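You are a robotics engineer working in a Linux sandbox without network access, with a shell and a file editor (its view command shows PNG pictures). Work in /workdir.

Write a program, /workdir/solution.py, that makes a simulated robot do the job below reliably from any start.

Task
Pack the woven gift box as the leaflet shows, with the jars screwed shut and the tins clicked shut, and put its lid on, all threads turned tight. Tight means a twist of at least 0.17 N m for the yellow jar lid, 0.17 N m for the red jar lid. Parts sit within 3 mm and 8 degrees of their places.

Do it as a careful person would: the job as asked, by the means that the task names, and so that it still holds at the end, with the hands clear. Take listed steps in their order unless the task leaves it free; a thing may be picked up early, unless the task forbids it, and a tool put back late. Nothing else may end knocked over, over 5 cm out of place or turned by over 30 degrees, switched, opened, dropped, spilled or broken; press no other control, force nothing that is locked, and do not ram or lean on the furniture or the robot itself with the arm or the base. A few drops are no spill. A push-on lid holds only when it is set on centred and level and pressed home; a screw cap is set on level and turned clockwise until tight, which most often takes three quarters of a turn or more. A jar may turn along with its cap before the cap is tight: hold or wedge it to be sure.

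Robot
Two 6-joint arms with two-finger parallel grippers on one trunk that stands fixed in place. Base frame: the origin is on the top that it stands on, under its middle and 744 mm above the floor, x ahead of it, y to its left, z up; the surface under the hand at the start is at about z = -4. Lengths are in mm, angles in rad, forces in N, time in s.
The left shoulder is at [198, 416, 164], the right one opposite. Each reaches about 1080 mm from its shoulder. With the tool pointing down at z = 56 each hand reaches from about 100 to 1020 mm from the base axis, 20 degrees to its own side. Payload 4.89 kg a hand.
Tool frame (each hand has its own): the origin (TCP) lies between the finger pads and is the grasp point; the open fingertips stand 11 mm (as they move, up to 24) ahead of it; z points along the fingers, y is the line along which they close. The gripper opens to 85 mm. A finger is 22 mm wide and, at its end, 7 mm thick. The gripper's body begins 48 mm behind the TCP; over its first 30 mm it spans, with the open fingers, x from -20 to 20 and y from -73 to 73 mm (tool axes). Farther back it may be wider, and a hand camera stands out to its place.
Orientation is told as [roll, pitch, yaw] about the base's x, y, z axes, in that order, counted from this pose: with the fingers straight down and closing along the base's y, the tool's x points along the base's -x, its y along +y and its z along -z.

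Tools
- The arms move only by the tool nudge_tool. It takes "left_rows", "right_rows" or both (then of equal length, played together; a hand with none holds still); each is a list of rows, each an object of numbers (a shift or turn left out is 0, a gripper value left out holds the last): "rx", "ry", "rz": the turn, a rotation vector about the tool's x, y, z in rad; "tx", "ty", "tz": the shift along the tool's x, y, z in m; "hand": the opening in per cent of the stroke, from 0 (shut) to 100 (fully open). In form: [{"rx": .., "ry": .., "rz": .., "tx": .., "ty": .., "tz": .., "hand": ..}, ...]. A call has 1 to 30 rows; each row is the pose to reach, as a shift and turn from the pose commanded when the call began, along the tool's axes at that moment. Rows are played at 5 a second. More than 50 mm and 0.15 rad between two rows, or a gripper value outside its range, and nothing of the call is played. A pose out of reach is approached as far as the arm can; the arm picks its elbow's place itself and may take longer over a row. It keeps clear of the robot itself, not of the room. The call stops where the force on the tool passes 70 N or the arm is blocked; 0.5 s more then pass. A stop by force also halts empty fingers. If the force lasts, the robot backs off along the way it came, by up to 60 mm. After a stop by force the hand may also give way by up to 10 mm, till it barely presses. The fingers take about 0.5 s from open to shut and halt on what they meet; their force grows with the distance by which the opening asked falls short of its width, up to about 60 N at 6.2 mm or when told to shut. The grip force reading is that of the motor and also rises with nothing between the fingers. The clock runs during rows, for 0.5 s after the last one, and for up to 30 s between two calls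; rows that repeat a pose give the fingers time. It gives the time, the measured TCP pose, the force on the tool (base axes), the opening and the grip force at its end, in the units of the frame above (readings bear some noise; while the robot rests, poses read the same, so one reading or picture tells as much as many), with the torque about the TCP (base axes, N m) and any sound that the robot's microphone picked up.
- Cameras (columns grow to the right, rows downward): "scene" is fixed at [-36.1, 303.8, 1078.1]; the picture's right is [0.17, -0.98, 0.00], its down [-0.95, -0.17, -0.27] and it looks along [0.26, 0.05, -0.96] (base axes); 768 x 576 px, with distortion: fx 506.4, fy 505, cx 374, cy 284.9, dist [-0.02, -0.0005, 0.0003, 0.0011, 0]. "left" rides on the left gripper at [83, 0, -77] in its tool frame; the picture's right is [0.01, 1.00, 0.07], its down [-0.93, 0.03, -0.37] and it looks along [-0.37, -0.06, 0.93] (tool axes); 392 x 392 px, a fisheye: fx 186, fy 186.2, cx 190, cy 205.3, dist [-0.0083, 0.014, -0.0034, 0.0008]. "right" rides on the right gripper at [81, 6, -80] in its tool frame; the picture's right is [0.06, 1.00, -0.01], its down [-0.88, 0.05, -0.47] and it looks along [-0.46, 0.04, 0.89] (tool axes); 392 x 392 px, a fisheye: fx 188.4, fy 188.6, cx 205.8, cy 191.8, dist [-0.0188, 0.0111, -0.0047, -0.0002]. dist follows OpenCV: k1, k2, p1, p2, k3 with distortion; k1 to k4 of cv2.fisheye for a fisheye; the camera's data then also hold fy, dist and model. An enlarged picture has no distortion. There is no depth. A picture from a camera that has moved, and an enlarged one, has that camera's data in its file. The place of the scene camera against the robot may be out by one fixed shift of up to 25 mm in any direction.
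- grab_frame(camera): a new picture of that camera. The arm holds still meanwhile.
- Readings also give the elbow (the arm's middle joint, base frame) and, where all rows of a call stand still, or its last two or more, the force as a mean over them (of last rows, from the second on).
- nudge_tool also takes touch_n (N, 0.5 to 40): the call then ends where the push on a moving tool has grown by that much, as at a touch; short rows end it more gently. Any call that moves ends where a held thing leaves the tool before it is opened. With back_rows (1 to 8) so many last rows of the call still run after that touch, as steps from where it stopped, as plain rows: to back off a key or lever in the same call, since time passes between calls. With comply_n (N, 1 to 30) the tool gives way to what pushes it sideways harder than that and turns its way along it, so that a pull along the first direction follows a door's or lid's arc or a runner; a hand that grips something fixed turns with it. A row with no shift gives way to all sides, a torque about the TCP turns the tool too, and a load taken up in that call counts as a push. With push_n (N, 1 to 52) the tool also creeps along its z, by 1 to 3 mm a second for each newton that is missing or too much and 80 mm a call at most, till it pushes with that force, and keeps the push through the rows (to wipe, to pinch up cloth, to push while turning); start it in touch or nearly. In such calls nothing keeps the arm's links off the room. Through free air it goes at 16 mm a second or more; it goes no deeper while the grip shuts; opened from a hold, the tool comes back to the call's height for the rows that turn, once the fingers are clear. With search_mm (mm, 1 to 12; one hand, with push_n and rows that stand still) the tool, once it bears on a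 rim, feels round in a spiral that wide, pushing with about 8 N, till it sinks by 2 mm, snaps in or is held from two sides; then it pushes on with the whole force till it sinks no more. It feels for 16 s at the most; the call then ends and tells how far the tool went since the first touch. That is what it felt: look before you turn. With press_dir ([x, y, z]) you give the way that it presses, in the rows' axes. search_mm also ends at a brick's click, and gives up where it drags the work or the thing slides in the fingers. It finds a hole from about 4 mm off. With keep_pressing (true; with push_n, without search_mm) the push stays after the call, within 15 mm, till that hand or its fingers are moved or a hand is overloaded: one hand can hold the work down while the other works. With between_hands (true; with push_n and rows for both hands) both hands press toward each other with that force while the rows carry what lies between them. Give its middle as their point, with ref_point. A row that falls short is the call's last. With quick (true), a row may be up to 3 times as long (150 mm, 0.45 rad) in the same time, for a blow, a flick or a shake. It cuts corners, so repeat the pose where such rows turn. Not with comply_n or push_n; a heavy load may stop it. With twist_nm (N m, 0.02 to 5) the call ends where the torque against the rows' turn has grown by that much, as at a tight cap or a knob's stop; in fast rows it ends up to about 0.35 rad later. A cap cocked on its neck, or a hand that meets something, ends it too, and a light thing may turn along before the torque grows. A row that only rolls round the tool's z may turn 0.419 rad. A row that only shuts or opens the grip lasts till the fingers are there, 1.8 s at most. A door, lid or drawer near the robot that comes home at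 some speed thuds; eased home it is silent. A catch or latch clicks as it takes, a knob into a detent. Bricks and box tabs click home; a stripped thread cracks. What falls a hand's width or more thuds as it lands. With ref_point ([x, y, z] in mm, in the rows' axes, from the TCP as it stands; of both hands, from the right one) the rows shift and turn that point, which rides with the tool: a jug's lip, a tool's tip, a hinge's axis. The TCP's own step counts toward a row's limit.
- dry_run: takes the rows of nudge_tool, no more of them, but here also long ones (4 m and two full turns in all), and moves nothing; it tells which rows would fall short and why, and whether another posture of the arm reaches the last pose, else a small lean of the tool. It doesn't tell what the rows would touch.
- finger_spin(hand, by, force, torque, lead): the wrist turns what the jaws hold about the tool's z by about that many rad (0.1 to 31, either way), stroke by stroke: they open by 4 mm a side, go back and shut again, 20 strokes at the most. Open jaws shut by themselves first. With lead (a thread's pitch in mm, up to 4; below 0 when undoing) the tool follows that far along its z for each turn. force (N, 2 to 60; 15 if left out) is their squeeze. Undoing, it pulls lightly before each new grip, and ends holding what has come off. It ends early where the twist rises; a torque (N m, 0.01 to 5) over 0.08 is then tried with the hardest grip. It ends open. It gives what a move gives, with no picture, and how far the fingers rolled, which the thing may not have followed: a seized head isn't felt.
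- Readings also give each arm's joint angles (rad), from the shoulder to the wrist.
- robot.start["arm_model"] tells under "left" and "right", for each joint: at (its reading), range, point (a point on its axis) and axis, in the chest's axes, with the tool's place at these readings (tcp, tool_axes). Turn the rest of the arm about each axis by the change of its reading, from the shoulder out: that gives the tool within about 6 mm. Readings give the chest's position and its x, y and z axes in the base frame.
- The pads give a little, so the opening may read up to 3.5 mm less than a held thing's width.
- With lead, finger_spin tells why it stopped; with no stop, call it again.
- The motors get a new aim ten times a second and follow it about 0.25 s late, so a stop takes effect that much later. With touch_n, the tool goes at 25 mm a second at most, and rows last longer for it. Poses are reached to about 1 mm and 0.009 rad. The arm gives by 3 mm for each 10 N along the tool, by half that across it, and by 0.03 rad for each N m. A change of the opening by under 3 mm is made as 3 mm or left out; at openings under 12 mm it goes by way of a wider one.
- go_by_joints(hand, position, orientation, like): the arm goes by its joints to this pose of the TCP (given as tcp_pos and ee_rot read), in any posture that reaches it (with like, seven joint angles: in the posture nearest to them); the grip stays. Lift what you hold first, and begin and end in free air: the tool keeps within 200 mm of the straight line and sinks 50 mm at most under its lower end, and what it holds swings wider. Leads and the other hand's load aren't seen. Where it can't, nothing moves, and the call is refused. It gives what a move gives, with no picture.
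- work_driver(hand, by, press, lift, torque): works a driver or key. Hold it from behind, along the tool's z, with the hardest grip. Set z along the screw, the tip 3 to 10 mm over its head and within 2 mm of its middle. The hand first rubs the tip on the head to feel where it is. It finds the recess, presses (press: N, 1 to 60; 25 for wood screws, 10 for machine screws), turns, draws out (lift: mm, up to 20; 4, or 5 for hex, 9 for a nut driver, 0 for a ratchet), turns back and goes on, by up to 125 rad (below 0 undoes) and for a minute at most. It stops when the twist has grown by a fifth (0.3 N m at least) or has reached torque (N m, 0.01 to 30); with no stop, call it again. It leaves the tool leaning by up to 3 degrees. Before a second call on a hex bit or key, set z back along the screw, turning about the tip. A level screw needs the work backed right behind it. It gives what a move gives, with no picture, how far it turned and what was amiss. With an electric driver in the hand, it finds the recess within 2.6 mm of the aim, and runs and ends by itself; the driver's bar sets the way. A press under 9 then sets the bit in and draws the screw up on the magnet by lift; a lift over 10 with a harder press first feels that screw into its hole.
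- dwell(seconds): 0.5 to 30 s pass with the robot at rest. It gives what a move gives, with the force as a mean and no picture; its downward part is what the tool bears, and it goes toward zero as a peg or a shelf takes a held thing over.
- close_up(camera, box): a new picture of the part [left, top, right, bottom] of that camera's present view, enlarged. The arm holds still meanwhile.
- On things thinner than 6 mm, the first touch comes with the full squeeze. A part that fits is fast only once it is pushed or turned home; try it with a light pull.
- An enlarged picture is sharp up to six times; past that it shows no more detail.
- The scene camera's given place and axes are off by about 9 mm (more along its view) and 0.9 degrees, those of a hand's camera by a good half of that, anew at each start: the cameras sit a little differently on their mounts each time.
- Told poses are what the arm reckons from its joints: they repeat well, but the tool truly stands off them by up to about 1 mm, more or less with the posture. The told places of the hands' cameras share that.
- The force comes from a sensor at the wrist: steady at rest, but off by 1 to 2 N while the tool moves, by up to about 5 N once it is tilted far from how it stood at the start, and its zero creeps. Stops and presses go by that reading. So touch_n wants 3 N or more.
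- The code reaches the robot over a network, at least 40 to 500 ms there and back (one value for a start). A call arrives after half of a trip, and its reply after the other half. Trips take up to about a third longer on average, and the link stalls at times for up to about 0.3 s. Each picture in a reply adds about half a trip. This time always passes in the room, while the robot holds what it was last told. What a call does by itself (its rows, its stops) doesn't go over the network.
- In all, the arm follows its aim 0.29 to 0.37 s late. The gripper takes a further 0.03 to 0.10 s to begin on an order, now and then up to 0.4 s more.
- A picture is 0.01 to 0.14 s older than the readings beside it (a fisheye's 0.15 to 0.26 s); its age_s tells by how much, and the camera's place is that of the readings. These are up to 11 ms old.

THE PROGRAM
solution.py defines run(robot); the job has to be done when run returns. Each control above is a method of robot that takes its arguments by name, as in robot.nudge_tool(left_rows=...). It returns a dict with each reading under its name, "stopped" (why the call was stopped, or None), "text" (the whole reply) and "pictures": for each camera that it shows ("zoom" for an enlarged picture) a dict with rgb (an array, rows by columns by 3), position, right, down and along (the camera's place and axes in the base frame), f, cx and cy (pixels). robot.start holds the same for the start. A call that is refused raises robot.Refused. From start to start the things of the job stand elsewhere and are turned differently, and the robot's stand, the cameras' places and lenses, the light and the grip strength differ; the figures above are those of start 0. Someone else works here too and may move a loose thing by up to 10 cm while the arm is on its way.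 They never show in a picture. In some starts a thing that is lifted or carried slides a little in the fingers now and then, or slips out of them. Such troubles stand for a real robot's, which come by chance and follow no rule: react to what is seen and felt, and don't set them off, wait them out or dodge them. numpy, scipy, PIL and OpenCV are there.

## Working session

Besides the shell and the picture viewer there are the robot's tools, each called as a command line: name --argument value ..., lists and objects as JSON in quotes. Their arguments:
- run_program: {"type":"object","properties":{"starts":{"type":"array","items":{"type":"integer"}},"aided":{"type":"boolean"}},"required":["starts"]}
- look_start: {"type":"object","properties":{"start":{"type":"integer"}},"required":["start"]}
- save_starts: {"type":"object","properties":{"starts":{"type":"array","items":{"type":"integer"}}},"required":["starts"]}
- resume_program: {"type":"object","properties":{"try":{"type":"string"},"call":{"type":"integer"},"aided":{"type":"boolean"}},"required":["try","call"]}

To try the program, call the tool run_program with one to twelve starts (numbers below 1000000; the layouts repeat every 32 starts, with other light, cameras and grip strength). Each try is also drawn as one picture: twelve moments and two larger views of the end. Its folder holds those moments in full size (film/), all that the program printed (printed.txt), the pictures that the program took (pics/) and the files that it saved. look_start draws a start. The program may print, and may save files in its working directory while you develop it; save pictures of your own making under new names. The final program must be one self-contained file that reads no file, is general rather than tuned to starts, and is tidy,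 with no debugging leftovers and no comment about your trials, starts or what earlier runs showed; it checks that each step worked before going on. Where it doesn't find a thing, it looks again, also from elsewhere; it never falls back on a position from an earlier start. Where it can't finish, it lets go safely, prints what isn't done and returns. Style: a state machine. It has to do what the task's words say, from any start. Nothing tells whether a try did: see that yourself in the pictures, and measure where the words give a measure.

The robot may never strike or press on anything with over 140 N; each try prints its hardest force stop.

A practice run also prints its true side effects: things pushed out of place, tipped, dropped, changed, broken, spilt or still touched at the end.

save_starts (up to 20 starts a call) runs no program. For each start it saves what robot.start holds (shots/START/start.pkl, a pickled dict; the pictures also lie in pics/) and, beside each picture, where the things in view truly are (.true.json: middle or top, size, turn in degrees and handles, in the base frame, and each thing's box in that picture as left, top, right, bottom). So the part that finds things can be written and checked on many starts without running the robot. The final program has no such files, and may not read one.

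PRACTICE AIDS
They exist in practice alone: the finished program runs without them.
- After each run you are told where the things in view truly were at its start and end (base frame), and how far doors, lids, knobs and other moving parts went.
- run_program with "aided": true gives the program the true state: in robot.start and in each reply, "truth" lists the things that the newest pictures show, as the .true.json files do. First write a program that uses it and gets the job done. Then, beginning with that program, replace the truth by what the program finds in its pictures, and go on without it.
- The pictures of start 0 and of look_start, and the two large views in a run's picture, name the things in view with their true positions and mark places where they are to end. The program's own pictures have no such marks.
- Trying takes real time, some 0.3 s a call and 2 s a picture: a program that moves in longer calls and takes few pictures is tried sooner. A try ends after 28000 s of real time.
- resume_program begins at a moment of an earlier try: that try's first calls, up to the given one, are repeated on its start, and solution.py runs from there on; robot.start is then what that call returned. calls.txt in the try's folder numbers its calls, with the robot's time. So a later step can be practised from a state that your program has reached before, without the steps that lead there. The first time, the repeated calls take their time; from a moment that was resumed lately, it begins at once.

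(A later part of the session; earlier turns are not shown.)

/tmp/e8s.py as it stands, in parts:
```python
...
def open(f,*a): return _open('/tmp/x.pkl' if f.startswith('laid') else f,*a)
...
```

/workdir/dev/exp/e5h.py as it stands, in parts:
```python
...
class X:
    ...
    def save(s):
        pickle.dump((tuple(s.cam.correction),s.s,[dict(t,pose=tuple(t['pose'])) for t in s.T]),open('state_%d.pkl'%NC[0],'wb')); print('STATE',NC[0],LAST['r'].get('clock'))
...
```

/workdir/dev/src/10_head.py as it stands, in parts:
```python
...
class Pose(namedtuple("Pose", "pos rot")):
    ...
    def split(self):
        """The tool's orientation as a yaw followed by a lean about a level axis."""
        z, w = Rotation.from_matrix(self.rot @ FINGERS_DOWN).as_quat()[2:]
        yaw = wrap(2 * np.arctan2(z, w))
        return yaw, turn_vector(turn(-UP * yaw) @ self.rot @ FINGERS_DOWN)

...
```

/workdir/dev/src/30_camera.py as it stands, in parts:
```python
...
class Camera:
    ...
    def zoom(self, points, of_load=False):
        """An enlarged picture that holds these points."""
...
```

run_program --starts '[384,387,389,392,395,398,401,403,406,409,412,415]'

```text
start 384: the program ran to its end; ended at 1279 s after 694 calls; force stops 0; side effects: none; picture: runs/053_start384/film.png
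truly, at the start (base frame, mm): woven gift box middle [352.0, 468.0, 22.0], turned -94.0 degrees; woven lid middle [409.0, 223.0, 40.0], turned -113.0 degrees; long divider middle [532.0, 500.0, 23.0], turned 97.0 degrees; short divider middle [446.0, 476.0, 18.0], turned 94.0 degrees; short divider middle [497.0, 496.0, 23.0], turned 97.0 degrees; yellow turmeric jar middle [551.0, 818.0, 33.0], turned -80.0 degrees; red ginger jar middle [205.0, 407.0, 33.0], turned -174.0 degrees; green fingerroot tin middle [157.0, 753.0, 33.0], turned 148.0 degrees; blue galangal tin middle [149.0, 588.0, 33.0], turned 19.0 degrees; white tea carton middle [238.0, 136.0, 35.0], turned 104.0 degrees; yellow jar lid middle [434.0, 870.0, 4.0], turned -114.0 degrees; red jar lid middle [233.0, 615.0, 4.0], turned 148.0 degrees; green tin lid middle [474.0, 683.0, 4.0], turned -93.0 degrees; blue tin lid middle [400.0, 703.0, 4.0], turned 153.0 degrees; brass collar middle [415.0, -22.0, 6.0], turned -124.0 degrees; cone burr middle [363.0, 23.0, 15.0], turned -92.0 degrees
truly, at the end (base frame, mm): woven gift box middle [351.0, 469.0, 22.0], turned -94.0 degrees; woven lid middle [352.0, 470.0, 75.0], turned -95.0 degrees; short divider middle [354.0, 498.0, 23.0], turned 176.0 degrees; red ginger jar middle [318.0, 412.0, 39.0], turned -56.0 degrees; green fingerroot tin middle [385.0, 526.0, 39.0], turned 174.0 degrees; blue galangal tin middle [377.0, 409.0, 39.0], turned 73.0 degrees; purple tea carton middle [322.0, 472.0, 40.0], turned 86.0 degrees; white tea carton middle [380.0, 467.0, 40.0], turned 86.0 degrees; yellow jar lid middle [325.0, 530.0, 72.0], turned 4.0 degrees; red jar lid middle [318.0, 412.0, 72.0], turned -10.0 degrees; blue tin lid middle [377.0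, 409.0, 71.0], turned -137.0 degrees; leaflet middle [669.0, 488.0, 134.0], turned -94.0 degrees; leaflet middle [604.0, -293.0, 134.0], turned -94.0 degrees; slotted holder middle [497.0, 496.0, 6.0], turned -82.0 degrees
CARRY: it slipped out of the fingers
GRASP: the yellow jar is not where it was last seen
GRASP: the yellow jar is the other way up
GRASP: the left arm did not get to [148. 588.  84.]: the rows fell short
PUT_ASIDE: it slipped out of the fingers
GRASP: the blue tin is not where it was last seen
GRASP: the white carton is not where it was last seen
The box is packed and its lid is on.

start 387: the program ran to its end; ended at 1408 s after 606 calls; force stops 0; side effects: none; picture: runs/053_start387/film.png
truly, at the start (base frame, mm): woven gift box middle [301.0, 50.0, 23.0], turned -80.0 degrees; woven lid middle [362.0, -205.0, 40.0], turned 95.0 degrees; long divider middle [453.0, 98.0, 24.0], turned 99.0 degrees; short divider middle [389.0, 88.0, 24.0], turned 99.0 degrees; short divider middle [421.0, 93.0, 24.0], turned 99.0 degrees; yellow turmeric jar middle [97.0, -105.0, 34.0], turned 165.0 degrees; red ginger jar middle [276.0, 248.0, 34.0], turned 115.0 degrees; green fingerroot tin middle [157.0, -217.0, 34.0], turned 38.0 degrees; blue galangal tin middle [85.0, 216.0, 34.0], turned 46.0 degrees; white tea carton middle [346.0, 271.0, 35.0], turned -87.0 degrees; purple tea carton middle [346.0, 387.0, 35.0], turned -127.0 degrees; yellow jar lid middle [173.0, 23.0, 6.0], turned 23.0 degrees; red jar lid middle [162.0, -112.0, 6.0], turned -31.0 degrees; green tin lid middle [285.0, 372.0, 6.0], turned 160.0 degrees; blue tin lid middle [165.0, 237.0, 6.0], turned 38.0 degrees; leaflet middle [606.0, 106.0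, 141.0], turned -84.0 degrees
truly, at the end (base frame, mm): woven gift box middle [300.0, 50.0, 23.0], turned -81.0 degrees; woven lid middle [301.0, 50.0, 72.0], turned 99.0 degrees; long divider middle [301.0, 50.0, 24.0], turned 100.0 degrees; short divider middle [296.0, 77.0, 24.0], turned 9.0 degrees; short divider middle [305.0, 23.0, 24.0], turned -171.0 degrees; yellow turmeric jar middle [264.0, 99.0, 39.0], turned 171.0 degrees; red ginger jar middle [283.0, -9.0, 39.0], turned 93.0 degrees; green fingerroot tin middle [319.0, 108.0, 39.0], turned 137.0 degrees; blue galangal tin middle [335.0, 0.0, 39.0], turned 15.0 degrees; white tea carton middle [273.0, 46.0, 40.0], turned -81.0 degrees; purple tea carton middle [328.0, 55.0, 40.0], turned -170.0 degrees; yellow jar lid middle [264.0, 99.0, 69.0], turned -12.0 degrees; red jar lid middle [283.0, -9.0, 69.0], turned -8.0 degrees; green tin lid middle [319.0, 108.0, 69.0], turned 140.0 degrees; blue tin lid middle [335.0, 0.0, 69.0], turned 55.0 degrees; hopper middle [512.0, -518.0, 21.0], turned -70.0 degrees
truly, parts that move: yellow key slides from 0 (shut) to 2 (open) mm: -0 at the start, -0 to -0 on the way, -0 at the end
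SET_DOWN: the woven lid stopped 18 mm short of its place
SET_DOWN: the woven lid stopped 20 mm short of its place
SET_DOWN: the woven lid stopped 20 mm short of its place
The box is packed and its lid is on.

start 389: the program ran to its end; ended at 1284 s after 677 calls; force stops 0; side effects: none; picture: runs/053_start389/film.png
truly, at the start (base frame, mm): woven gift box middle [322.0, 206.0, 23.0], turned -94.0 degrees; woven lid middle [541.0, -96.0, 40.0], turned 162.0 degrees; long divider middle [514.0, 263.0, 24.0], turned 85.0 degrees; short divider middle [446.0, 270.0, 24.0], turned 84.0 degrees; short divider middle [480.0, 266.0, 24.0], turned 84.0 degrees; yellow turmeric jar middle [351.0, 471.0, 34.0], turned 10.0 degrees; red ginger jar middle [115.0, 40.0, 34.0], turned 161.0 degrees; green fingerroot tin middle [216.0, 429.0, 34.0], turned -153.0 degrees; blue galangal tin middle [543.0, 532.0, 34.0], turned 86.0 degrees; purple tea carton middle [290.0, 549.0, 35.0], turned 166.0 degrees; white tea carton middle [150.0, 227.0, 35.0], turned -167.0 degrees; yellow jar lid middle [298.0, 640.0, 5.0], turned 148.0 degrees; red jar lid middle [391.0, 345.0, 5.0], turned 89.0 degrees; green tin lid middle [588.0, 589.0, 5.0], turned 167.0 degrees; blue tin lid middle [374.0, 571.0, 5.0], turned 1.0 degrees; rhizome middle [200.0, 795.0, 11.0], turned 72.0 degrees
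truly, at the end (base frame, mm): woven gift box middle [320.0, 206.0, 23.0], turned -94.0 degrees; woven lid middle [321.0, 206.0, 74.0], turned 86.0 degrees; long divider middle [321.0, 206.0, 24.0], turned 86.0 degrees; short divider middle [319.0, 178.0, 24.0], turned 176.0 degrees; short divider middle [322.0, 234.0, 24.0], turned 175.0 degrees; yellow turmeric jar middle [297.0, 264.0, 39.0], turned -4.0 degrees; red ginger jar middle [288.0, 151.0, 39.0], turned -146.0 degrees; green fingerroot tin middle [353.0, 261.0, 39.0], turned -82.0 degrees; purple tea carton middle [293.0, 209.0, 40.0], turned 86.0 degrees; white tea carton middle [349.0, 204.0, 40.0], turned -94.0 degrees; red jar lid middle [288.0, 151.0, 70.0], turned -73.0 degrees; blue tin lid middle [345.0, 147.0, 70.0], turned 27.0 degrees; leaflet middle [548.0, -506.0, 133.0], turned -97.0 degrees; hopper middle [416.0, -343.0, 19.0], turned -81.0 degrees; leaflet middle [637.0, 229.0, 133.0], turned -97.0 degrees; slotted holder middle [480.0, 266.0, 7.0], turned -96.0 degrees
GRASP: the green tin is not where it was last seen
The box is packed and its lid is on.

start 392: the program ran to its end; ended at 1684 s after 756 calls; force stops 0; side effects: none; picture: runs/053_start392/film.png
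truly, at the start (base frame, mm): woven gift box middle [254.0, 81.0, 17.0], turned -84.0 degrees; woven lid middle [283.0, -164.0, 33.0], turned 96.0 degrees; long divider middle [441.0, 93.0, 13.0], turned 103.0 degrees; short divider middle [363.0, 85.0, 18.0], turned 102.0 degrees; short divider middle [393.0, 99.0, 18.0], turned 101.0 degrees; yellow turmeric jar middle [138.0, 173.0, 27.0], turned -139.0 degrees; red ginger jar middle [112.0, -36.0, 27.0], turned -48.0 degrees; green fingerroot tin middle [242.0, 439.0, 27.0], turned -125.0 degrees; blue galangal tin middle [340.0, 440.0, 27.0], turned 55.0 degrees; purple tea carton middle [354.0, 350.0, 29.0], turned 46.0 degrees; white tea carton middle [105.0, 72.0, 29.0], turned 93.0 degrees; yellow jar lid middle [333.0, 284.0, 1.0], turned -123.0 degrees; red jar lid middle [150.0, 278.0, 1.0], turned -94.0 degrees; green tin lid middle [68.0, 263.0, 1.0], turned -50.0 degrees; blue tin lid middle [266.0, 359.0, 1.0], turned -86.0 degrees; leaflet middle [565.0, 133.0, 132.0], turned -86.0 degrees
truly, at the end (base frame, mm): woven gift box middle [254.0, 81.0, 17.0], turned -85.0 degrees; woven lid middle [254.0, 82.0, 65.0], turned 95.0 degrees; long divider middle [254.0, 82.0, 18.0], turned 95.0 degrees; short divider middle [251.0, 108.0, 18.0], turned 5.0 degrees; short divider middle [257.0, 55.0, 18.0], turned -175.0 degrees; yellow turmeric jar middle [224.0, 132.0, 32.0], turned 156.0 degrees; red ginger jar middle [232.0, 27.0, 32.0], turned -113.0 degrees; green fingerroot tin middle [276.0, 136.0, 32.0], turned -90.0 degrees; blue galangal tin middle [286.0, 31.0, 32.0], turned -30.0 degrees; white tea carton middle [280.0, 83.0, 33.0], turned 95.0 degrees; yellow jar lid middle [224.0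, 132.0, 62.0], turned -37.0 degrees; red jar lid middle [232.0, 27.0, 62.0], turned 32.0 degrees; blue tin lid middle [286.0, 31.0, 62.0], turned -111.0 degrees; leaflet middle [622.0, -605.0, 132.0], turned -86.0 degrees; hopper middle [430.0, -467.0, 15.0], turned -52.0 degrees; brass collar middle [421.0, -366.0, 3.0], turned -115.0 degrees
truly, parts that move: yellow key slides from 0 (shut) to 2 (open) mm: -0 at the start, -0 to -0 on the way, -0 at the end
CARRY: it slipped out of the fingers
FASTEN: the left arm did not get to [232.  26. 112.]: the rows fell short
CARRY: it slipped out of the fingers
SET_DOWN: it slipped out of the fingers
CHOOSE: the white carton cannot be taken where it seems to be
The box is packed and its lid is on.

start 395: the program ran to its end; ended at 1371 s after 592 calls; force stops 0; side effects: none; picture: runs/053_start395/film.png
truly, at the start (base frame, mm): woven gift box middle [337.0, 45.0, 21.0], turned -95.0 degrees; woven lid middle [331.0, -216.0, 38.0], turned 177.0 degrees; long divider middle [511.0, 80.0, 22.0], turned 91.0 degrees; short divider middle [423.0, 89.0, 17.0], turned 95.0 degrees; short divider middle [478.0, 74.0, 22.0], turned 91.0 degrees; yellow turmeric jar middle [327.0, 183.0, 32.0], turned 121.0 degrees; red ginger jar middle [500.0, 260.0, 32.0], turned 1.0 degrees; green fingerroot tin middle [168.0, -60.0, 32.0], turned 20.0 degrees; blue galangal tin middle [147.0, 104.0, 32.0], turned -109.0 degrees; white tea carton middle [315.0, 309.0, 33.0], turned 8.0 degrees; purple tea carton middle [400.0, -105.0, 33.0], turned -12.0 degrees; yellow jar lid middle [234.0, 175.0, 4.0], turned -85.0 degrees; red jar lid middle [396.0, 237.0, 4.0], turned 43.0 degrees; green tin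 lid middle [554.0, 286.0, 4.0], turned 149.0 degrees; blue tin lid middle [209.0, 459.0, 4.0], turned -73.0 degrees; leaflet middle [638.0, 16.0, 134.0], turned -96.0 degrees
truly, at the end (base frame, mm): woven gift box middle [336.0, 46.0, 21.0], turned -96.0 degrees; woven lid middle [336.0, 46.0, 71.0], turned -96.0 degrees; long divider middle [336.0, 46.0, 22.0], turned 84.0 degrees; short divider middle [334.0, 18.0, 22.0], turned 174.0 degrees; short divider middle [339.0, 74.0, 22.0], turned 174.0 degrees; yellow turmeric jar middle [312.0, 103.0, 37.0], turned 100.0 degrees; red ginger jar middle [302.0, -7.0, 37.0], turned -15.0 degrees; green fingerroot tin middle [369.0, 99.0, 37.0], turned -1.0 degrees; blue galangal tin middle [358.0, -12.0, 37.0], turned -116.0 degrees; white tea carton middle [308.0, 49.0, 38.0], turned -6.0 degrees; purple tea carton middle [364.0, 43.0, 38.0], turned -6.0 degrees; yellow jar lid middle [312.0, 103.0, 68.0], turned 131.0 degrees; red jar lid middle [302.0, -7.0, 68.0], turned 167.0 degrees; green tin lid middle [369.0, 99.0, 68.0], turned -142.0 degrees; blue tin lid middle [358.0, -12.0, 68.0], turned 71.0 degrees; brass collar middle [461.0, -435.0, 7.0], turned -132.0 degrees
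The box is packed and its lid is on.

start 398: the program ran to its end; ended at 1192 s after 619 calls; force stops 0; side effects: none; picture: runs/053_start398/film.png
truly, at the start (base frame, mm): woven gift box middle [355.0, 309.0, 17.0], turned -89.0 degrees; woven lid middle [377.0, 66.0, 33.0], turned -57.0 degrees; long divider middle [518.0, 358.0, 18.0], turned 95.0 degrees; short divider middle [451.0, 352.0, 17.0], turned 95.0 degrees; short divider middle [483.0, 380.0, 17.0], turned 95.0 degrees; yellow turmeric jar middle [276.0, 439.0, 27.0], turned 7.0 degrees; red ginger jar middle [242.0, 262.0, 27.0], turned 114.0 degrees; green fingerroot tin middle [180.0, 568.0, 27.0], turned 103.0 degrees; blue galangal tin middle [348.0, 600.0, 27.0], turned 134.0 degrees; white tea carton middle [228.0, 117.0, 29.0], turned 114.0 degrees; purple tea carton middle [414.0, 486.0, 29.0], turned -58.0 degrees; yellow jar lid middle [422.0, 683.0, -1.0], turned 154.0 degrees; red jar lid middle [189.0, 696.0, -1.0], turned -174.0 degrees; green tin lid middle [491.0, 698.0, -1.0], turned 60.0 degrees; blue tin lid middle [451.0, 574.0, -1.0], turned 121.0 degrees; brass collar middle [466.0, -103.0, 1.0], turned -64.0 degrees
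truly, at the end (base frame, mm): woven gift box middle [354.0, 308.0, 16.0], turned -89.0 degrees; woven lid middle [355.0, 308.0, 67.0], turned -89.0 degrees; long divider middle [354.0, 308.0, 17.0], turned 91.0 degrees; short divider middle [354.0, 336.0, 17.0], turned -179.0 degrees; short divider middle [354.0, 280.0, 17.0], turned -179.0 degrees; yellow turmeric jar middle [326.0, 363.0, 32.0], turned 54.0 degrees; red ginger jar middle [326.0, 251.0, 32.0], turned 150.0 degrees; green fingerroot tin middle [382.0, 364.0, 32.0], turned 17.0 degrees; blue galangal tin middle [382.0, 252.0, 32.0], turned -151.0 degrees; white tea carton middle [325.0, 307.0, 34.0], turned -179.0 degrees; purple tea carton middle [383.0, 308.0, 34.0], turned -90.0 degrees; yellow jar lid middle [326.0, 363.0, 64.0], turned -6.0 degrees; red jar lid middle [326.0, 251.0, 64.0], turned -123.0 degrees; green tin lid middle [382.0, 364.0, 64.0], turned 151.0 degrees; blue tin lid middle [382.0, 252.0, 64.0], turned -148.0 degrees; leaflet middle [599.0, -418.0, 129.0], turned -94.0 degrees
GRASP: the yellow jar is not where it was last seen
The box is packed and its lid is on.

start 401: the program ran to its end; ended at 1276 s after 669 calls; force stops 0; side effects: none; picture: runs/053_start401/film.png
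truly, at the start (base frame, mm): woven gift box middle [256.0, 48.0, 20.0], turned -77.0 degrees; woven lid middle [442.0, -137.0, 37.0], turned 103.0 degrees; long divider middle [486.0, 240.0, 21.0], turned 98.0 degrees; short divider middle [418.0, 230.0, 21.0], turned -81.0 degrees; short divider middle [452.0, 235.0, 21.0], turned -81.0 degrees; yellow turmeric jar middle [185.0, 369.0, 31.0], turned -49.0 degrees; red ginger jar middle [236.0, -314.0, 31.0], turned -6.0 degrees; green fingerroot tin middle [246.0, 201.0, 31.0], turned -30.0 degrees; blue galangal tin middle [344.0, 352.0, 31.0], turned -106.0 degrees; white tea carton middle [440.0, 446.0, 32.0], turned 26.0 degrees; purple tea carton middle [315.0, -144.0, 32.0], turned 90.0 degrees; yellow jar lid middle [309.0, 275.0, 2.0], turned 25.0 degrees; red jar lid middle [308.0, 432.0, 2.0], turned 6.0 degrees; green tin lid middle [170.0, 472.0, 2.0], turned -86.0 degrees; blue tin lid middle [119.0, 223.0, 2.0], turned 168.0 degrees; leaflet middle [628.0, 134.0, 125.0], turned -85.0 degrees
truly, at the end (base frame, mm): woven gift box middle [256.0, 48.0, 20.0], turned -78.0 degrees; woven lid middle [256.0, 47.0, 71.0], turned 102.0 degrees; long divider middle [256.0, 48.0, 21.0], turned 102.0 degrees; short divider middle [262.0, 19.0, 21.0], turned 12.0 degrees; short divider middle [250.0, 76.0, 21.0], turned 12.0 degrees; yellow turmeric jar middle [215.0, 96.0, 36.0], turned -32.0 degrees; red ginger jar middle [240.0, -15.0, 36.0], turned 43.0 degrees; green fingerroot tin middle [271.0, 109.0, 36.0], turned -17.0 degrees; blue galangal tin middle [296.0, -3.0, 36.0], turned -18.0 degrees; white tea carton middle [228.0, 42.0, 37.0], turned 12.0 degrees; purple tea carton middle [284.0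, 53.0, 37.0], turned 102.0 degrees; yellow jar lid middle [215.0, 96.0, 68.0], turned -6.0 degrees; red jar lid middle [240.0, -15.0, 68.0], turned -118.0 degrees; green tin lid middle [271.0, 109.0, 68.0], turned -73.0 degrees; blue tin lid middle [296.0, -3.0, 68.0], turned 120.0 degrees; hopper middle [514.0, -471.0, 16.0], turned -100.0 degrees
truly, parts that move: yellow key slides from 0 (shut) to 2 (open) mm: -0 at the start, -0 to -0 on the way, -0 at the end
GRASP: the yellow lid is not where it was last seen
The box is packed and its lid is on.

start 403: the program ran to its end; ended at 1191 s after 603 calls; force stops 0; side effects: none; picture: runs/053_start403/film.png
truly, at the start (base frame, mm): woven gift box middle [212.0, -38.0, 22.0], turned 84.0 degrees; woven lid middle [432.0, -258.0, 39.0], turned 70.0 degrees; long divider middle [407.0, -24.0, 23.0], turned 119.0 degrees; short divider middle [347.0, -57.0, 23.0], turned 119.0 degrees; short divider middle [377.0, -40.0, 23.0], turned 119.0 degrees; yellow turmeric jar middle [460.0, 220.0, 33.0], turned -136.0 degrees; red ginger jar middle [346.0, 222.0, 33.0], turned 78.0 degrees; green fingerroot tin middle [303.0, 448.0, 33.0], turned -167.0 degrees; blue galangal tin middle [360.0, 133.0, 33.0], turned 74.0 degrees; purple tea carton middle [469.0, -26.0, 34.0], turned -130.0 degrees; white tea carton middle [148.0, -179.0, 34.0], turned -158.0 degrees; yellow jar lid middle [354.0, 359.0, 4.0], turned -53.0 degrees; red jar lid middle [243.0, 336.0, 4.0], turned 151.0 degrees; green tin lid middle [463.0, 324.0, 4.0], turned -84.0 degrees; blue tin lid middle [530.0, 357.0, 4.0], turned 17.0 degrees; leaflet middle [645.0, 33.0, 120.0], turned -94.0 degrees
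truly, at the end (base frame, mm): woven gift box middle [211.0, -40.0, 22.0], turned 84.0 degrees; woven lid middle [212.0, -41.0, 73.0], turned 84.0 degrees; long divider middle [211.0, -39.0, 23.0], turned 84.0 degrees; short divider middle [208.0, -68.0, 23.0], turned 174.0 degrees; short divider middle [214.0, -11.0, 23.0], turned 174.0 degrees; red ginger jar middle [176.0, -94.0, 38.0], turned 17.0 degrees; purple tea carton middle [183.0, -37.0, 39.0], turned -96.0 degrees; white tea carton middle [239.0, -43.0, 39.0], turned -96.0 degrees; yellow jar lid middle [189.0, 20.0, 70.0], turned 64.0 degrees; red jar lid middle [176.0, -94.0, 70.0], turned -26.0 degrees; rhizome middle [340.0, 627.0, 8.0], turned 117.0 degrees; rhizome middle [272.0, 591.0, 5.0], turned -97.0 degrees; leaflet middle [589.0, -704.0, 120.0], turned -94.0 degrees; powder box middle [301.0, -511.0, 16.0], turned -115.0 degrees; rhizome middle [203.0, 558.0, 10.0], turned 59.0 degrees; hopper middle [436.0, -548.0, 19.0], turned -101.0 degrees
The box is packed and its lid is on.

start 406: the program ran to its end; ended at 1306 s after 692 calls; force stops 0; side effects: none; picture: runs/053_start406/film.png
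truly, at the start (base frame, mm): woven gift box middle [298.0, 137.0, 14.0], turned -78.0 degrees; woven lid middle [307.0, -124.0, 30.0], turned -150.0 degrees; long divider middle [475.0, 96.0, 15.0], turned 76.0 degrees; short divider middle [415.0, 119.0, 15.0], turned -104.0 degrees; short divider middle [446.0, 111.0, 15.0], turned 76.0 degrees; yellow turmeric jar middle [147.0, 226.0, 24.0], turned 162.0 degrees; red ginger jar middle [208.0, 440.0, 24.0], turned -82.0 degrees; green fingerroot tin middle [148.0, 104.0, 24.0], turned -70.0 degrees; blue galangal tin middle [528.0, 407.0, 24.0], turned 77.0 degrees; white tea carton middle [269.0, 301.0, 26.0], turned 90.0 degrees; purple tea carton middle [458.0, 372.0, 26.0], turned 161.0 degrees; yellow jar lid middle [453.0, 262.0, -2.0], turned 139.0 degrees; red jar lid middle [354.0, 360.0, -2.0], turned -167.0 degrees; green tin lid middle [293.0, 504.0, -2.0], turned 174.0 degrees; blue tin lid middle [227.0, 379.0, -2.0], turned -92.0 degrees; leaflet middle [609.0, 136.0, 116.0], turned -87.0 degrees
truly, at the end (base frame, mm): woven gift box middle [299.0, 136.0, 14.0], turned -79.0 degrees; woven lid middle [299.0, 136.0, 62.0], turned -79.0 degrees; long divider middle [299.0, 136.0, 15.0], turned 101.0 degrees; short divider middle [304.0, 110.0, 15.0], turned -169.0 degrees; short divider middle [294.0, 162.0, 15.0], turned 11.0 degrees; yellow turmeric jar middle [263.0, 183.0, 29.0], turned -175.0 degrees; red ginger jar middle [283.0, 79.0, 29.0], turned -134.0 degrees; green fingerroot tin middle [314.0, 193.0, 29.0], turned -59.0 degrees; blue galangal tin middle [336.0, 89.0, 29.0], turned 28.0 degrees; white tea carton middle [274.0, 131.0, 30.0], turned 101.0 degrees; purple tea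 carton middle [325.0, 142.0, 30.0], turned -169.0 degrees; yellow jar lid middle [263.0, 183.0, 59.0], turned 36.0 degrees; red jar lid middle [283.0, 79.0, 59.0], turned 58.0 degrees; blue tin lid middle [336.0, 89.0, 59.0], turned 174.0 degrees; hopper middle [457.0, -422.0, 13.0], turned -87.0 degrees; leaflet middle [647.0, -603.0, 116.0], turned -87.0 degrees
GRASP: the left arm did not get to [294. 505.  17.]: the rows fell short
The box is packed and its lid is on.

start 409: the program ran to its end; ended at 1681 s after 756 calls; force stops 0; side effects: none; picture: runs/053_start409/film.png
truly, at the start (base frame, mm): woven gift box middle [215.0, 17.0, 24.0], turned 128.0 degrees; woven lid middle [458.0, -206.0, 41.0], turned -90.0 degrees; long divider middle [483.0, 103.0, 25.0], turned -83.0 degrees; short divider middle [417.0, 94.0, 25.0], turned 97.0 degrees; short divider middle [450.0, 98.0, 25.0], turned 97.0 degrees; yellow turmeric jar middle [319.0, 221.0, 35.0], turned 32.0 degrees; red ginger jar middle [100.0, -119.0, 35.0], turned 92.0 degrees; green fingerroot tin middle [241.0, -141.0, 35.0], turned -74.0 degrees; blue galangal tin middle [349.0, 286.0, 35.0], turned 7.0 degrees; purple tea carton middle [75.0, 229.0, 36.0], turned 70.0 degrees; white tea carton middle [450.0, 249.0, 36.0], turned -152.0 degrees; yellow jar lid middle [308.0, 437.0, 6.0], turned 10.0 degrees; red jar lid middle [145.0, 223.0, 6.0], turned 4.0 degrees; green tin lid middle [504.0, 416.0, 6.0], turned 109.0 degrees; blue tin lid middle [198.0, 344.0, 6.0], turned -35.0 degrees; leaflet middle [636.0, 131.0, 123.0], turned -85.0 degrees
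truly, at the end (base frame, mm): woven gift box middle [212.0, 14.0, 24.0], turned 127.0 degrees; woven lid middle [213.0, 14.0, 74.0], turned -53.0 degrees; long divider middle [213.0, 14.0, 25.0], turned -53.0 degrees; short divider middle [196.0, 37.0, 25.0], turned -143.0 degrees; short divider middle [229.0, -8.0, 25.0], turned -143.0 degrees; yellow turmeric jar middle [155.0, 41.0, 40.0], turned 32.0 degrees; red ginger jar middle [223.0, -48.0, 40.0], turned 52.0 degrees; green fingerroot tin middle [201.0, 76.0, 40.0], turned -142.0 degrees; blue galangal tin middle [268.0, -14.0, 40.0], turned 48.0 degrees; purple tea carton middle [190.0, -3.0, 41.0], turned -143.0 degrees; white tea carton middle [234.0, 31.0, 41.0], turned -53.0 degrees; yellow jar lid middle [155.0, 41.0, 71.0], turned -128.0 degrees; red jar lid middle [223.0, -48.0, 71.0], turned -31.0 degrees; green tin lid middle [201.0, 76.0, 71.0], turned 72.0 degrees; blue tin lid middle [268.0, -14.0, 71.0], turned 62.0 degrees; leaflet middle [695.0, -606.0, 123.0], turned -85.0 degrees
truly, parts that move: yellow key slides from 0 (shut) to 2 (open) mm: -0 at the start, -0 to -0 on the way, -0 at the end
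CARRY: it slipped out of the fingers
GRASP: the red jar is not where it was last seen
CARRY: it slipped out of the fingers
GRASP: the blue tin is not where it was last seen
The box is packed and its lid is on.

start 412: the program ran to its end; ended at 1230 s after 593 calls; force stops 0; side effects: none; picture: runs/053_start412/film.png
truly, at the start (base frame, mm): woven gift box middle [349.0, 32.0, 23.0], turned -98.0 degrees; woven lid middle [338.0, -267.0, 39.0], turned -96.0 degrees; long divider middle [521.0, 38.0, 24.0], turned 80.0 degrees; short divider middle [459.0, 49.0, 24.0], turned 79.0 degrees; short divider middle [490.0, 43.0, 24.0], turned 80.0 degrees; yellow turmeric jar middle [412.0, 357.0, 33.0], turned -169.0 degrees; red ginger jar middle [204.0, 219.0, 33.0], turned -135.0 degrees; green fingerroot tin middle [179.0, -190.0, 33.0], turned -114.0 degrees; blue galangal tin middle [182.0, 112.0, 33.0], turned -152.0 degrees; purple tea carton middle [525.0, 203.0, 35.0], turned -178.0 degrees; white tea carton middle [242.0, -111.0, 35.0], turned -138.0 degrees; yellow jar lid middle [377.0, 236.0, 7.0], turned 40.0 degrees; red jar lid middle [335.0, 417.0, 7.0], turned 145.0 degrees; green tin lid middle [336.0, 165.0, 7.0], turned -78.0 degrees; blue tin lid middle [265.0, 334.0, 7.0], turned 164.0 degrees; leaflet middle [647.0, -9.0, 128.0], turned -93.0 degrees
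truly, at the end (base frame, mm): woven gift box middle [351.0, 40.0, 23.0], turned -98.0 degrees; woven lid middle [352.0, 41.0, 71.0], turned -98.0 degrees; long divider middle [351.0, 40.0, 24.0], turned 82.0 degrees; short divider middle [356.0, 67.0, 24.0], turned 172.0 degrees; short divider middle [348.0, 14.0, 24.0], turned 172.0 degrees; yellow turmeric jar middle [333.0, 96.0, 38.0], turned 171.0 degrees; red ginger jar middle [316.0, -9.0, 38.0], turned -135.0 degrees; green fingerroot tin middle [387.0, 89.0, 38.0], turned -17.0 degrees; blue galangal tin middle [370.0, -15.0, 38.0], turned -161.0 degrees; purple tea carton middle [325.0, 44.0, 39.0], turned 172.0 degrees; white tea carton middle [378.0, 37.0, 39.0], turned -99.0 degrees; yellow jar lid middle [333.0, 96.0, 68.0], turned 154.0 degrees; red jar lid middle [316.0, -9.0, 68.0], turned 1.0 degrees; green tin lid middle [387.0, 89.0, 68.0], turned 3.0 degrees; blue tin lid middle [370.0, -15.0, 68.0], turned 125.0 degrees; brass collar middle [449.0, -459.0, 9.0], turned -47.0 degrees
truly, parts that move: yellow key slides from 0 (shut) to 2 (open) mm: -0 at the start, -0 to -0 on the way, -0 at the end
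SLOT_IN: the divider's end met the box
GRASP: the yellow lid is not where it was last seen
The box is packed and its lid is on.

start 415: the program ran to its end; ended at 1201 s after 619 calls; force stops 0; side effects: none; picture: runs/053_start415/film.png
truly, at the start (base frame, mm): woven gift box middle [261.0, 28.0, 20.0], turned -87.0 degrees; woven lid middle [337.0, -155.0, 36.0], turned 7.0 degrees; long divider middle [419.0, 154.0, 21.0], turned 108.0 degrees; short divider middle [333.0, 120.0, 16.0], turned 111.0 degrees; short divider middle [388.0, 144.0, 21.0], turned 108.0 degrees; yellow turmeric jar middle [295.0, 381.0, 30.0], turned 48.0 degrees; red ginger jar middle [451.0, 337.0, 30.0], turned 123.0 degrees; green fingerroot tin middle [201.0, -134.0, 30.0], turned -45.0 degrees; blue galangal tin middle [285.0, 263.0, 30.0], turned 3.0 degrees; white tea carton middle [268.0, 183.0, 32.0], turned 53.0 degrees; purple tea carton middle [132.0, 77.0, 32.0], turned -23.0 degrees; yellow jar lid middle [101.0, 303.0, 3.0], turned -119.0 degrees; red jar lid middle [179.0, 226.0, 3.0], turned 78.0 degrees; green tin lid middle [305.0, 438.0, 3.0], turned -59.0 degrees; blue tin lid middle [211.0, 398.0, 3.0], turned -3.0 degrees; leaflet middle [567.0, 73.0, 132.0], turned -86.0 degrees
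truly, at the end (base frame, mm): woven gift box middle [261.0, 30.0, 20.0], turned -87.0 degrees; woven lid middle [261.0, 30.0, 69.0], turned 93.0 degrees; long divider middle [261.0, 29.0, 21.0], turned 93.0 degrees; short divider middle [262.0, 2.0, 21.0], turned -177.0 degrees; short divider middle [260.0, 57.0, 21.0], turned -177.0 degrees; yellow turmeric jar middle [231.0, 82.0, 35.0], turned 15.0 degrees; red ginger jar middle [238.0, -25.0, 35.0], turned 108.0 degrees; green fingerroot tin middle [286.0, 85.0, 35.0], turned -58.0 degrees; blue galangal tin middle [292.0, -24.0, 35.0], turned -9.0 degrees; white tea carton middle [234.0, 28.0, 37.0], turned 3.0 degrees; purple tea carton middle [289.0, 31.0, 37.0], turned 3.0 degrees; yellow jar lid middle [231.0, 82.0, 66.0], turned 55.0 degrees; red jar lid middle [238.0, -25.0, 66.0], turned 85.0 degrees; green tin lid middle [286.0, 85.0, 66.0], turned 4.0 degrees; blue tin lid middle [292.0, -24.0, 66.0], turned 111.0 degrees; hopper middle [459.0, -487.0, 17.0], turned -101.0 degrees
CARRY: it slipped out of the fingers
GRASP: the left arm did not get to [289. 468. 131.]: the rows fell short
The box is packed and its lid is on.
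```

```bash
cd /workdir; cat dev/end035.py; ls runs/053_start384 runs/053_start384/film
```

```text
import numpy as np
# box(x,y,z,yaw), lid, long, short1, short2, yellow, red, green, blue (x,y,lid z), cartons
D={
307:dict(box=(211,-38,22,84),lid=(211,-38,73,84),long=(211,-38,23,84),s=[(208,-66,23,174),(214,-9,23,174)],y=(189,21,70),r=(176,-92,70),b=(235,-98,None),purple=(183,-35,39,-96),white=(239,-40,39,-96)),
308:dict(box=(246,37,14,108),lid=(247,38,63,108),long=(246,38,15,108),s=[(254,11,15,18),(238,64,15,18)],y=(203,81,60),r=(237,-21,60),g=(257,97,60),b=(290,-6,60),white=(221,29,31,18),purple=(272,46,31,108)),
309:dict(box=(271,18,18,-90),lid=(271,18,73,-90),long=(271,18,19,90),s=[(271,-12,19,180),(271,48,19,180)],y=(241,80,70),r=(239,-42,70),g=(301,79,69),b=(302,-43,69),white=(240,19,37,-90),purple=(301,19,37,90)),
310:dict(box=(298,137,14,-78),lid=(298,136,62,-78),long=(298,137,15,101),s=[(293,163,15,-169),(303,111,15,12)],y=(262,183,59),r=(282,79,59),g=(313,194,None),b=(335,91,59),white=(273,131,30,102),purple=(325,142,30,-168)),
313:dict(box=(214,18,24,126),lid=(214,18,74,-54),long=(214,18,25,-54),s=[(230,-5,25,-144),(198,41,25,-144)],y=(158,47,71),r=(225,-44,71),g=(203,79,None),b=(270,-11,71),purple=(192,1,41,126),white=(236,35,41,-54)),
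314:dict(box=(362,114,16,85),lid=(362,114,66,84),long=(361,114,17,85),s=[(359,87,17,175),(364,142,17,-5)],y=(339,172,63),r=(327,62,None),g=(395,168,63),b=(385,56,63),purple=(334,117,33,-95),white=(390,111,33,-5)),
316:dict(box=(349,35,23,-98),lid=(349,34,71,-98),long=(349,35,24,82),s=[(346,8,24,-8),(353,61,24,172)],y=(331,92,68),r=(316,-15,68),g=(383,84,68),b=(367,-20,68),purple=(323,39,39,172),white=(375,31,39,-98)),
318:dict(box=(312,82,21,-85),lid=(313,81,75,-86),long=(312,81,22,94),s=[(315,51,22,-175),(311,112,22,-176)],y=(277,140,72),r=(286,18,72),g=(339,145,72),b=(347,22,72),purple=(343,83,40,5)),
294:dict(box=(340,32,25,-89),lid=(339,32,76,-88),long=(339,32,26,91),s=[(341,3,26,1),(339,60,26,-179)],y=(309,88,73),r=(312,-27,73),g=(367,91,73),b=(370,-25,73),purple=(310,31,43,-89),white=(369,33,43,1)),
291:dict(box=(300,50,23,-81),lid=(300,50,72,99),long=(300,51,24,99),s=[(295,78,24,9),(304,24,24,-171)],y=(263,101,69),r=(280,-10,69),g=(318,110,69),b=(335,2,69),white=(273,46,40,-81),purple=(326,55,40,-171)),
288:dict(box=(352,471,22,-95),lid=(352,472,75,-95),long=(351,471,23,85),s=[(349,442,23,175),(354,500,23,175)],y=(328,532,72),r=(317,414,72),g=(386,528,71),b=(376,410,71)),
319:dict(box=(263,30,20,-87),lid=(265,30,69,93),long=(263,30,21,93),s=[(265,3,21,-177),(262,57,21,-177)],y=(234,82,66),r=(240,-26,66),g=(290,87,66),b=(294,-24,66),white=(236,29,37,3),purple=(291,32,37,3))}
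import sys; sys.path.insert(0,'/workdir'); import solution as S
for st,d in D.items():
    b=d['box']; a=np.radians(b[3]); R=np.array([[np.cos(a),-np.sin(a)],[np.sin(a),np.cos(a)]])
    loc=lambda p:(np.array(p[:2],float)-b[:2])@R
    parts={k:v for k,v in d.items() if k not in('box','s')}; parts['s1'],parts['s2']=d['s']
    nom={}
    for k,v in parts.items():
        l=loc(v)
        if k in('lid','long'): nom[k]=np.zeros(2)
        elif k[0]=='s': nom[k]=np.array([np.sign(l[0])*S.CELL[0]/2,0])
        else: nom[k]=S.CELL[:2]*np.where(abs(l)>12,np.sign(l),0)
    sc=sum(nom[k]@loc(v) for k,v in parts.items())/sum(n@n for n in nom.values())
    err={k:np.linalg.norm(loc(v)-sc*nom[k]) for k,v in parts.items()}
    yaw=max(abs((v[3]-b[3]+45)%90-45) for v in parts.values() if len(v)>3)
    print(st,'scale %.3f'%sc,'worst %.1f'%max(err.values()),max(err,key=err.get),'yaw',yaw,'lid h/s %.1f'%((d['lid'][2]-b[2])/sc),'caps h/s',[None if k not in d or d[k][2] is None else round((d[k][2]-b[2])/sc,1) for k in 'yrgb'])
runs/053_start384:
calls.txt
film
film.png
pics
printed.txt
solution.py

runs/053_start384/film:
00_0s.png
01_43s.png
02_89s.png
03_160s.png
04_225s.png
05_319s.png
06_398s.png
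07_547s.png
08_751s.png
09_934s.png
10_1097s.png
11_1279s.png
```

View /workdir/runs/053_start392/film.png

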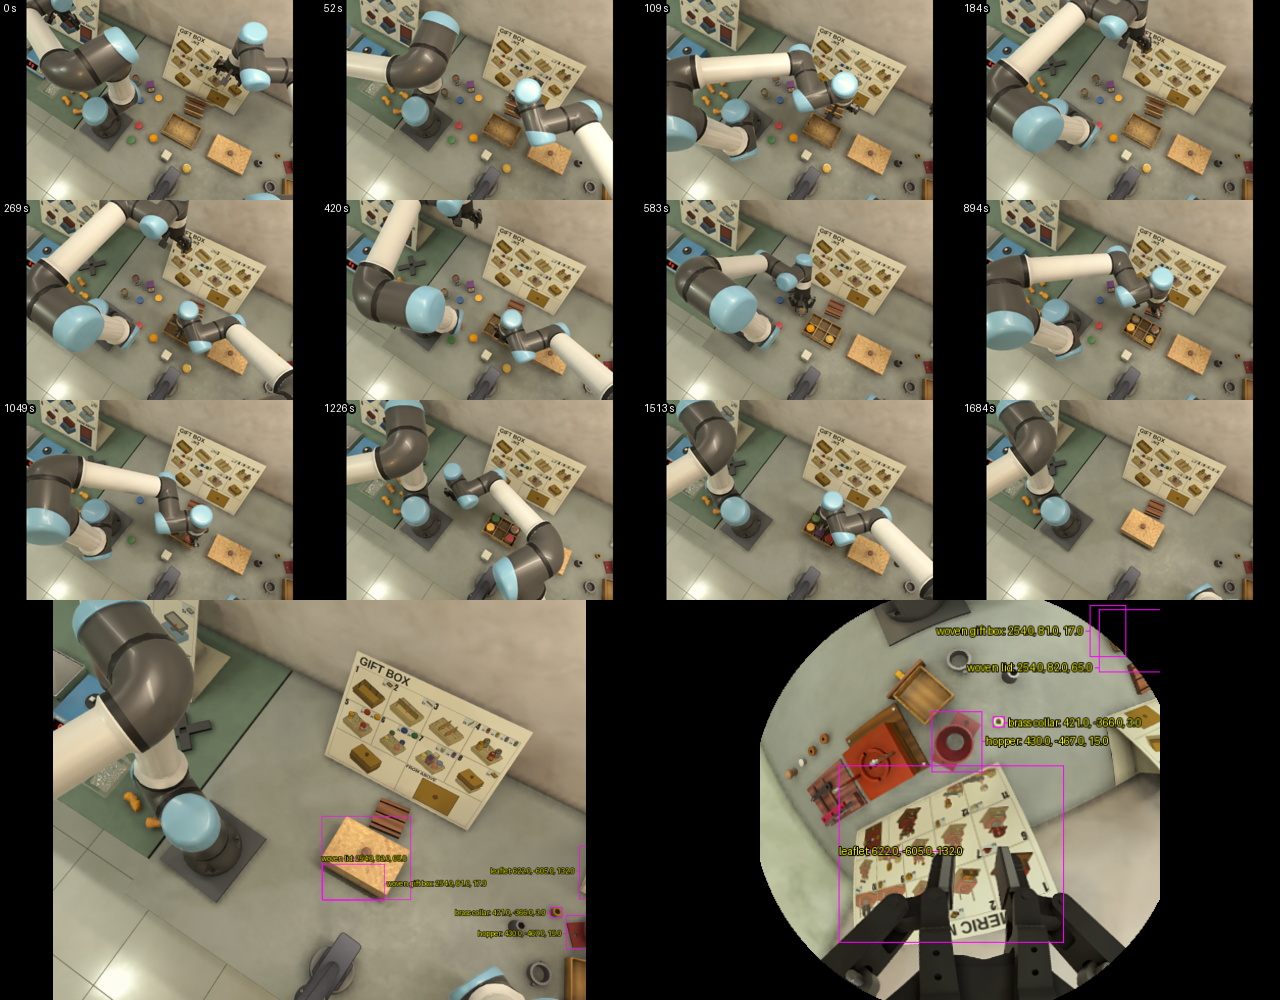

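```bash
cd /workdir; cat > dev/end053.py <<'EOF'
import numpy as np
D={
384:dict(box=(351,469,22,-94),lid=(352,470,75,-95),s=[(354,498,23,176)]*2,y=(325,530,72),r=(318,412,72),g=(385,526,None),b=(377,409,71),purple=(322,472,40,86),white=(380,467,40,86)),
387:dict(box=(300,50,23,-81),lid=(301,50,72,99),long=(301,50,24,100),s=[(296,77,24,9),(305,23,24,-171)],y=(264,99,69),r=(283,-9,69),g=(319,108,69),b=(335,0,69),white=(273,46,40,-81),purple=(328,55,40,-170)),
389:dict(box=(320,206,23,-94),lid=(321,206,74,86),long=(321,206,24,86),s=[(319,178,24,176),(322,234,24,175)],y=(297,264,None),r=(288,151,70),g=(353,261,None),b=(345,147,70),purple=(293,209,40,86),white=(349,204,40,-94)),
392:dict(box=(254,81,17,-85),lid=(254,82,65,95),long=(254,82,18,95),s=[(251,108,18,5),(257,55,18,-175)],y=(224,132,62),r=(232,27,62),g=(276,136,None),b=(286,31,62),white=(280,83,33,95)),
395:dict(box=(336,46,21,-96),lid=(336,46,71,-96),long=(336,46,22,84),s=[(334,18,22,174),(339,74,22,174)],y=(312,103,68),r=(302,-7,68),g=(369,99,68),b=(358,-12,68),white=(308,49,38,-6),purple=(364,43,38,-6)),
398:dict(box=(354,308,16,-89),lid=(355,308,67,-89),long=(354,308,17,91),s=[(354,336,17,-179),(354,280,17,-179)],y=(326,363,64),r=(326,251,64),g=(382,364,64),b=(382,252,64),white=(325,307,34,-179),purple=(383,308,34,-90)),
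401:dict(box=(256,48,20,-78),lid=(256,47,71,102),long=(256,48,21,102),s=[(262,19,21,12),(250,76,21,12)],y=(215,96,68),r=(240,-15,68),g=(271,109,68),b=(296,-3,68),white=(228,42,37,12),purple=(284,53,37,102)),
403:dict(box=(211,-40,22,84),lid=(212,-41,73,84),long=(211,-39,23,84),s=[(208,-68,23,174),(214,-11,23,174)],y=(189,20,70),r=(176,-94,70),purple=(183,-37,39,-96),white=(239,-43,39,-96)),
406:dict(box=(299,136,14,-79),lid=(299,136,62,-79),long=(299,136,15,101),s=[(304,110,15,-169),(294,162,15,11)],y=(263,183,59),r=(283,79,59),g=(314,193,None),b=(336,89,59),white=(274,131,30,101),purple=(325,142,30,-169)),
409:dict(box=(212,14,24,127),lid=(213,14,74,-53),long=(213,14,25,-53),s=[(196,37,25,-143),(229,-8,25,-143)],y=(155,41,71),r=(223,-48,71),g=(201,76,71),b=(268,-14,71),purple=(190,-3,41,-143),white=(234,31,41,-53)),
412:dict(box=(351,40,23,-98),lid=(352,41,71,-98),long=(351,40,24,82),s=[(356,67,24,172),(348,14,24,172)],y=(333,96,68),r=(316,-9,68),g=(387,89,68),b=(370,-15,68),purple=(325,44,39,172),white=(378,37,39,-99)),
415:dict(box=(261,30,20,-87),lid=(261,30,69,93),long=(261,29,21,93),s=[(262,2,21,-177),(260,57,21,-177)],y=(231,82,66),r=(238,-25,66),g=(286,85,66),b=(292,-24,66),white=(234,28,37,3),purple=(289,31,37,3))}
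EOF
sed -n '/^import sys/,$p' dev/end035.py >> dev/end053.py; python3 dev/end053.py; ls runs/053_start392/pics | tail -60 | tr '\n' ' '; cat dev/seq.py; cat dev/turns.py; tail -5 runs/053_start392/calls.txt
```

```text
384 scale 1.034 worst 1.4 lid yaw 1 lid h/s 51.3 caps h/s [np.float64(48.4), np.float64(48.4), None, np.float64(47.4)]
387 scale 0.961 worst 1.5 r yaw 1 lid h/s 51.0 caps h/s [np.float64(47.9), np.float64(47.9), np.float64(47.9), np.float64(47.9)]
389 scale 0.996 worst 1.6 purple yaw 1 lid h/s 51.2 caps h/s [None, np.float64(47.2), None, np.float64(47.2)]
392 scale 0.927 worst 1.2 b yaw 0 lid h/s 51.8 caps h/s [np.float64(48.5), np.float64(48.5), None, np.float64(48.5)]
395 scale 0.980 worst 2.6 y yaw 0 lid h/s 51.0 caps h/s [np.float64(48.0), np.float64(48.0), np.float64(48.0), np.float64(48.0)]
398 scale 0.986 worst 1.2 y yaw 1 lid h/s 51.7 caps h/s [np.float64(48.7), np.float64(48.7), np.float64(48.7), np.float64(48.7)]
401 scale 1.005 worst 2.4 y yaw 0 lid h/s 50.7 caps h/s [np.float64(47.7), np.float64(47.7), np.float64(47.7), np.float64(47.7)]
403 scale 1.005 worst 1.4 lid yaw 0 lid h/s 50.8 caps h/s [np.float64(47.8), np.float64(47.8), None, None]
406 scale 0.930 worst 1.0 b yaw 0 lid h/s 51.6 caps h/s [np.float64(48.4), np.float64(48.4), None, np.float64(48.4)]
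409 scale 0.986 worst 1.3 y yaw 0 lid h/s 50.7 caps h/s [np.float64(47.7), np.float64(47.7), np.float64(47.7), np.float64(47.7)]
412 scale 0.935 worst 2.3 g yaw 1 lid h/s 51.3 caps h/s [np.float64(48.1), np.float64(48.1), np.float64(48.1), np.float64(48.1)]
415 scale 0.954 worst 1.6 b yaw 0 lid h/s 51.4 caps h/s [np.float64(48.2), np.float64(48.2), np.float64(48.2), np.float64(48.2)]
724_right.json 724_right.png 726_right.json 726_right.png 728_right.json 728_right.png 730_right.json 730_right.png 733_zoom.json 733_zoom.png 735_zoom.json 735_zoom.png 769_zoom.json 769_zoom.png 770_zoom.json 770_zoom.png 772_zoom.json 772_zoom.png 773_zoom.json 773_zoom.png 775_zoom.json 775_zoom.png 776_zoom.json 776_zoom.png 777_zoom.json 777_zoom.png 778_zoom.json 778_zoom.png 779_zoom.json 779_zoom.png 780_zoom.json 780_zoom.png 781_zoom.json 781_zoom.png 783_zoom.json 783_zoom.png 784_zoom.json 784_zoom.png 785_zoom.json 785_zoom.png 786_zoom.json 786_zoom.png 787_zoom.json 787_zoom.png 788_zoom.json 788_zoom.png 789_zoom.json 789_zoom.png 792_zoom.json 792_zoom.png 794_zoom.json 794_zoom.png 800_zoom.json 800_zoom.png 802_zoom.json 802_zoom.png 811_zoom.json 811_zoom.png 814_zoom.json 814_zoom.png import json,glob,sys,numpy as np,PIL.Image
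d='/workdir/runs/%s/'%sys.argv[1]; lo,hi=int(sys.argv[2]),int(sys.argv[3])
z=sorted(glob.glob(d+'pics/*zoom.json'),key=lambda f:int(f.split('/')[-1].split('_')[0])); c=[l for l in map(str.split,open(d+'calls.txt')) if l[3]=='close_up']
for f,l in zip(z,c):
    if not lo<=int(l[0])<=hi: continue
    j=json.load(open(f)); p=np.array(j['position']); w,h=PIL.Image.open(f[:-5]+'.png').size
    a=np.array(j['along'])+np.array(j['right'])*(w/2-j['cx'])/j['f']+np.array(j['down'])*(h/2-j['cy'])/j['f']
    print('#'+l[0],'p'+f.split('/')[-1].split('_')[0],*(p+a*((70-p[2])/a[2])).round(0)[:2].astype(int),end=' | ')
print()
import re,glob,sys,math
for d in sorted(sum((glob.glob('/workdir/runs/%s_start*'%r) for r in sys.argv[1:]),[])):
    out={}; key=None; last=None
    for l in open(d+'/log.txt'):
        m=re.match(r'([A-Z_]+) (.*?) (left|right) #',l)
        if m:
            key=m[2] if m[1] in('SET_LID_ON','FASTEN') and m[2] in('yellow lid','red lid') else None; last=None
            if key: out.setdefault(key,[]).append([m[1][0],0,'',0])
        m=re.search(r'push_n=.*yaw (\S+) .*F \[.* (\S+)\] T (\S+)',l)
        if key and m:
            y=float(m[1])
            if 'twist' in l: out[key][-1][1]+=(last-y+.3)%(2*math.pi)-.3; out[key][-1][2]='*' if 'torque' in l else ''; out[key][-1][3]=m[2]+'/'+m[3]
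            last=y
    print(d.split('start')[1],' | '.join('%.1f= '%sum(x[1] for x in v)+' '.join('%s%.2f%s'%tuple(x[:3]) for x in v)+' '+str(v[-1][3]) for v in out.values()))
752 1674.5 s close_up
753 1677.4 s nudge_tool
754 1677.8 s close_up
755 1682.7 s nudge_tool
756 1684.2 s nudge_tool
```

```bash
cd /workdir; cat > dev/review053.py <<'EOF'
import glob,sys,PIL.Image,PIL.ImageDraw
runs=sorted(glob.glob('/workdir/runs/%s_start*'%sys.argv[1])); W=400
sheet=PIL.Image.new('RGB',(4*W,3*W))
for i,d in enumerate(runs):
    n=sorted(int(f.split('/')[-1].split('_')[0]) for f in glob.glob(d+'/pics/*zoom.png')); s=set(n)
    k=[a for a in n if a-1 not in s and all(a+j in s for j in range(7))][-1]
    im=PIL.Image.open(d+'/pics/%03d_zoom.png'%k).convert('RGB'); im.thumbnail((W,W)); PIL.ImageDraw.Draw(im).text((4,4),d[-3:],fill='red')
    sheet.paste(im,(i%4*W,i//4*W))
sheet.save('/workdir/dev/review_%s.png'%sys.argv[1])
EOF
python3 dev/review053.py 053
```

```text
(no output)
```

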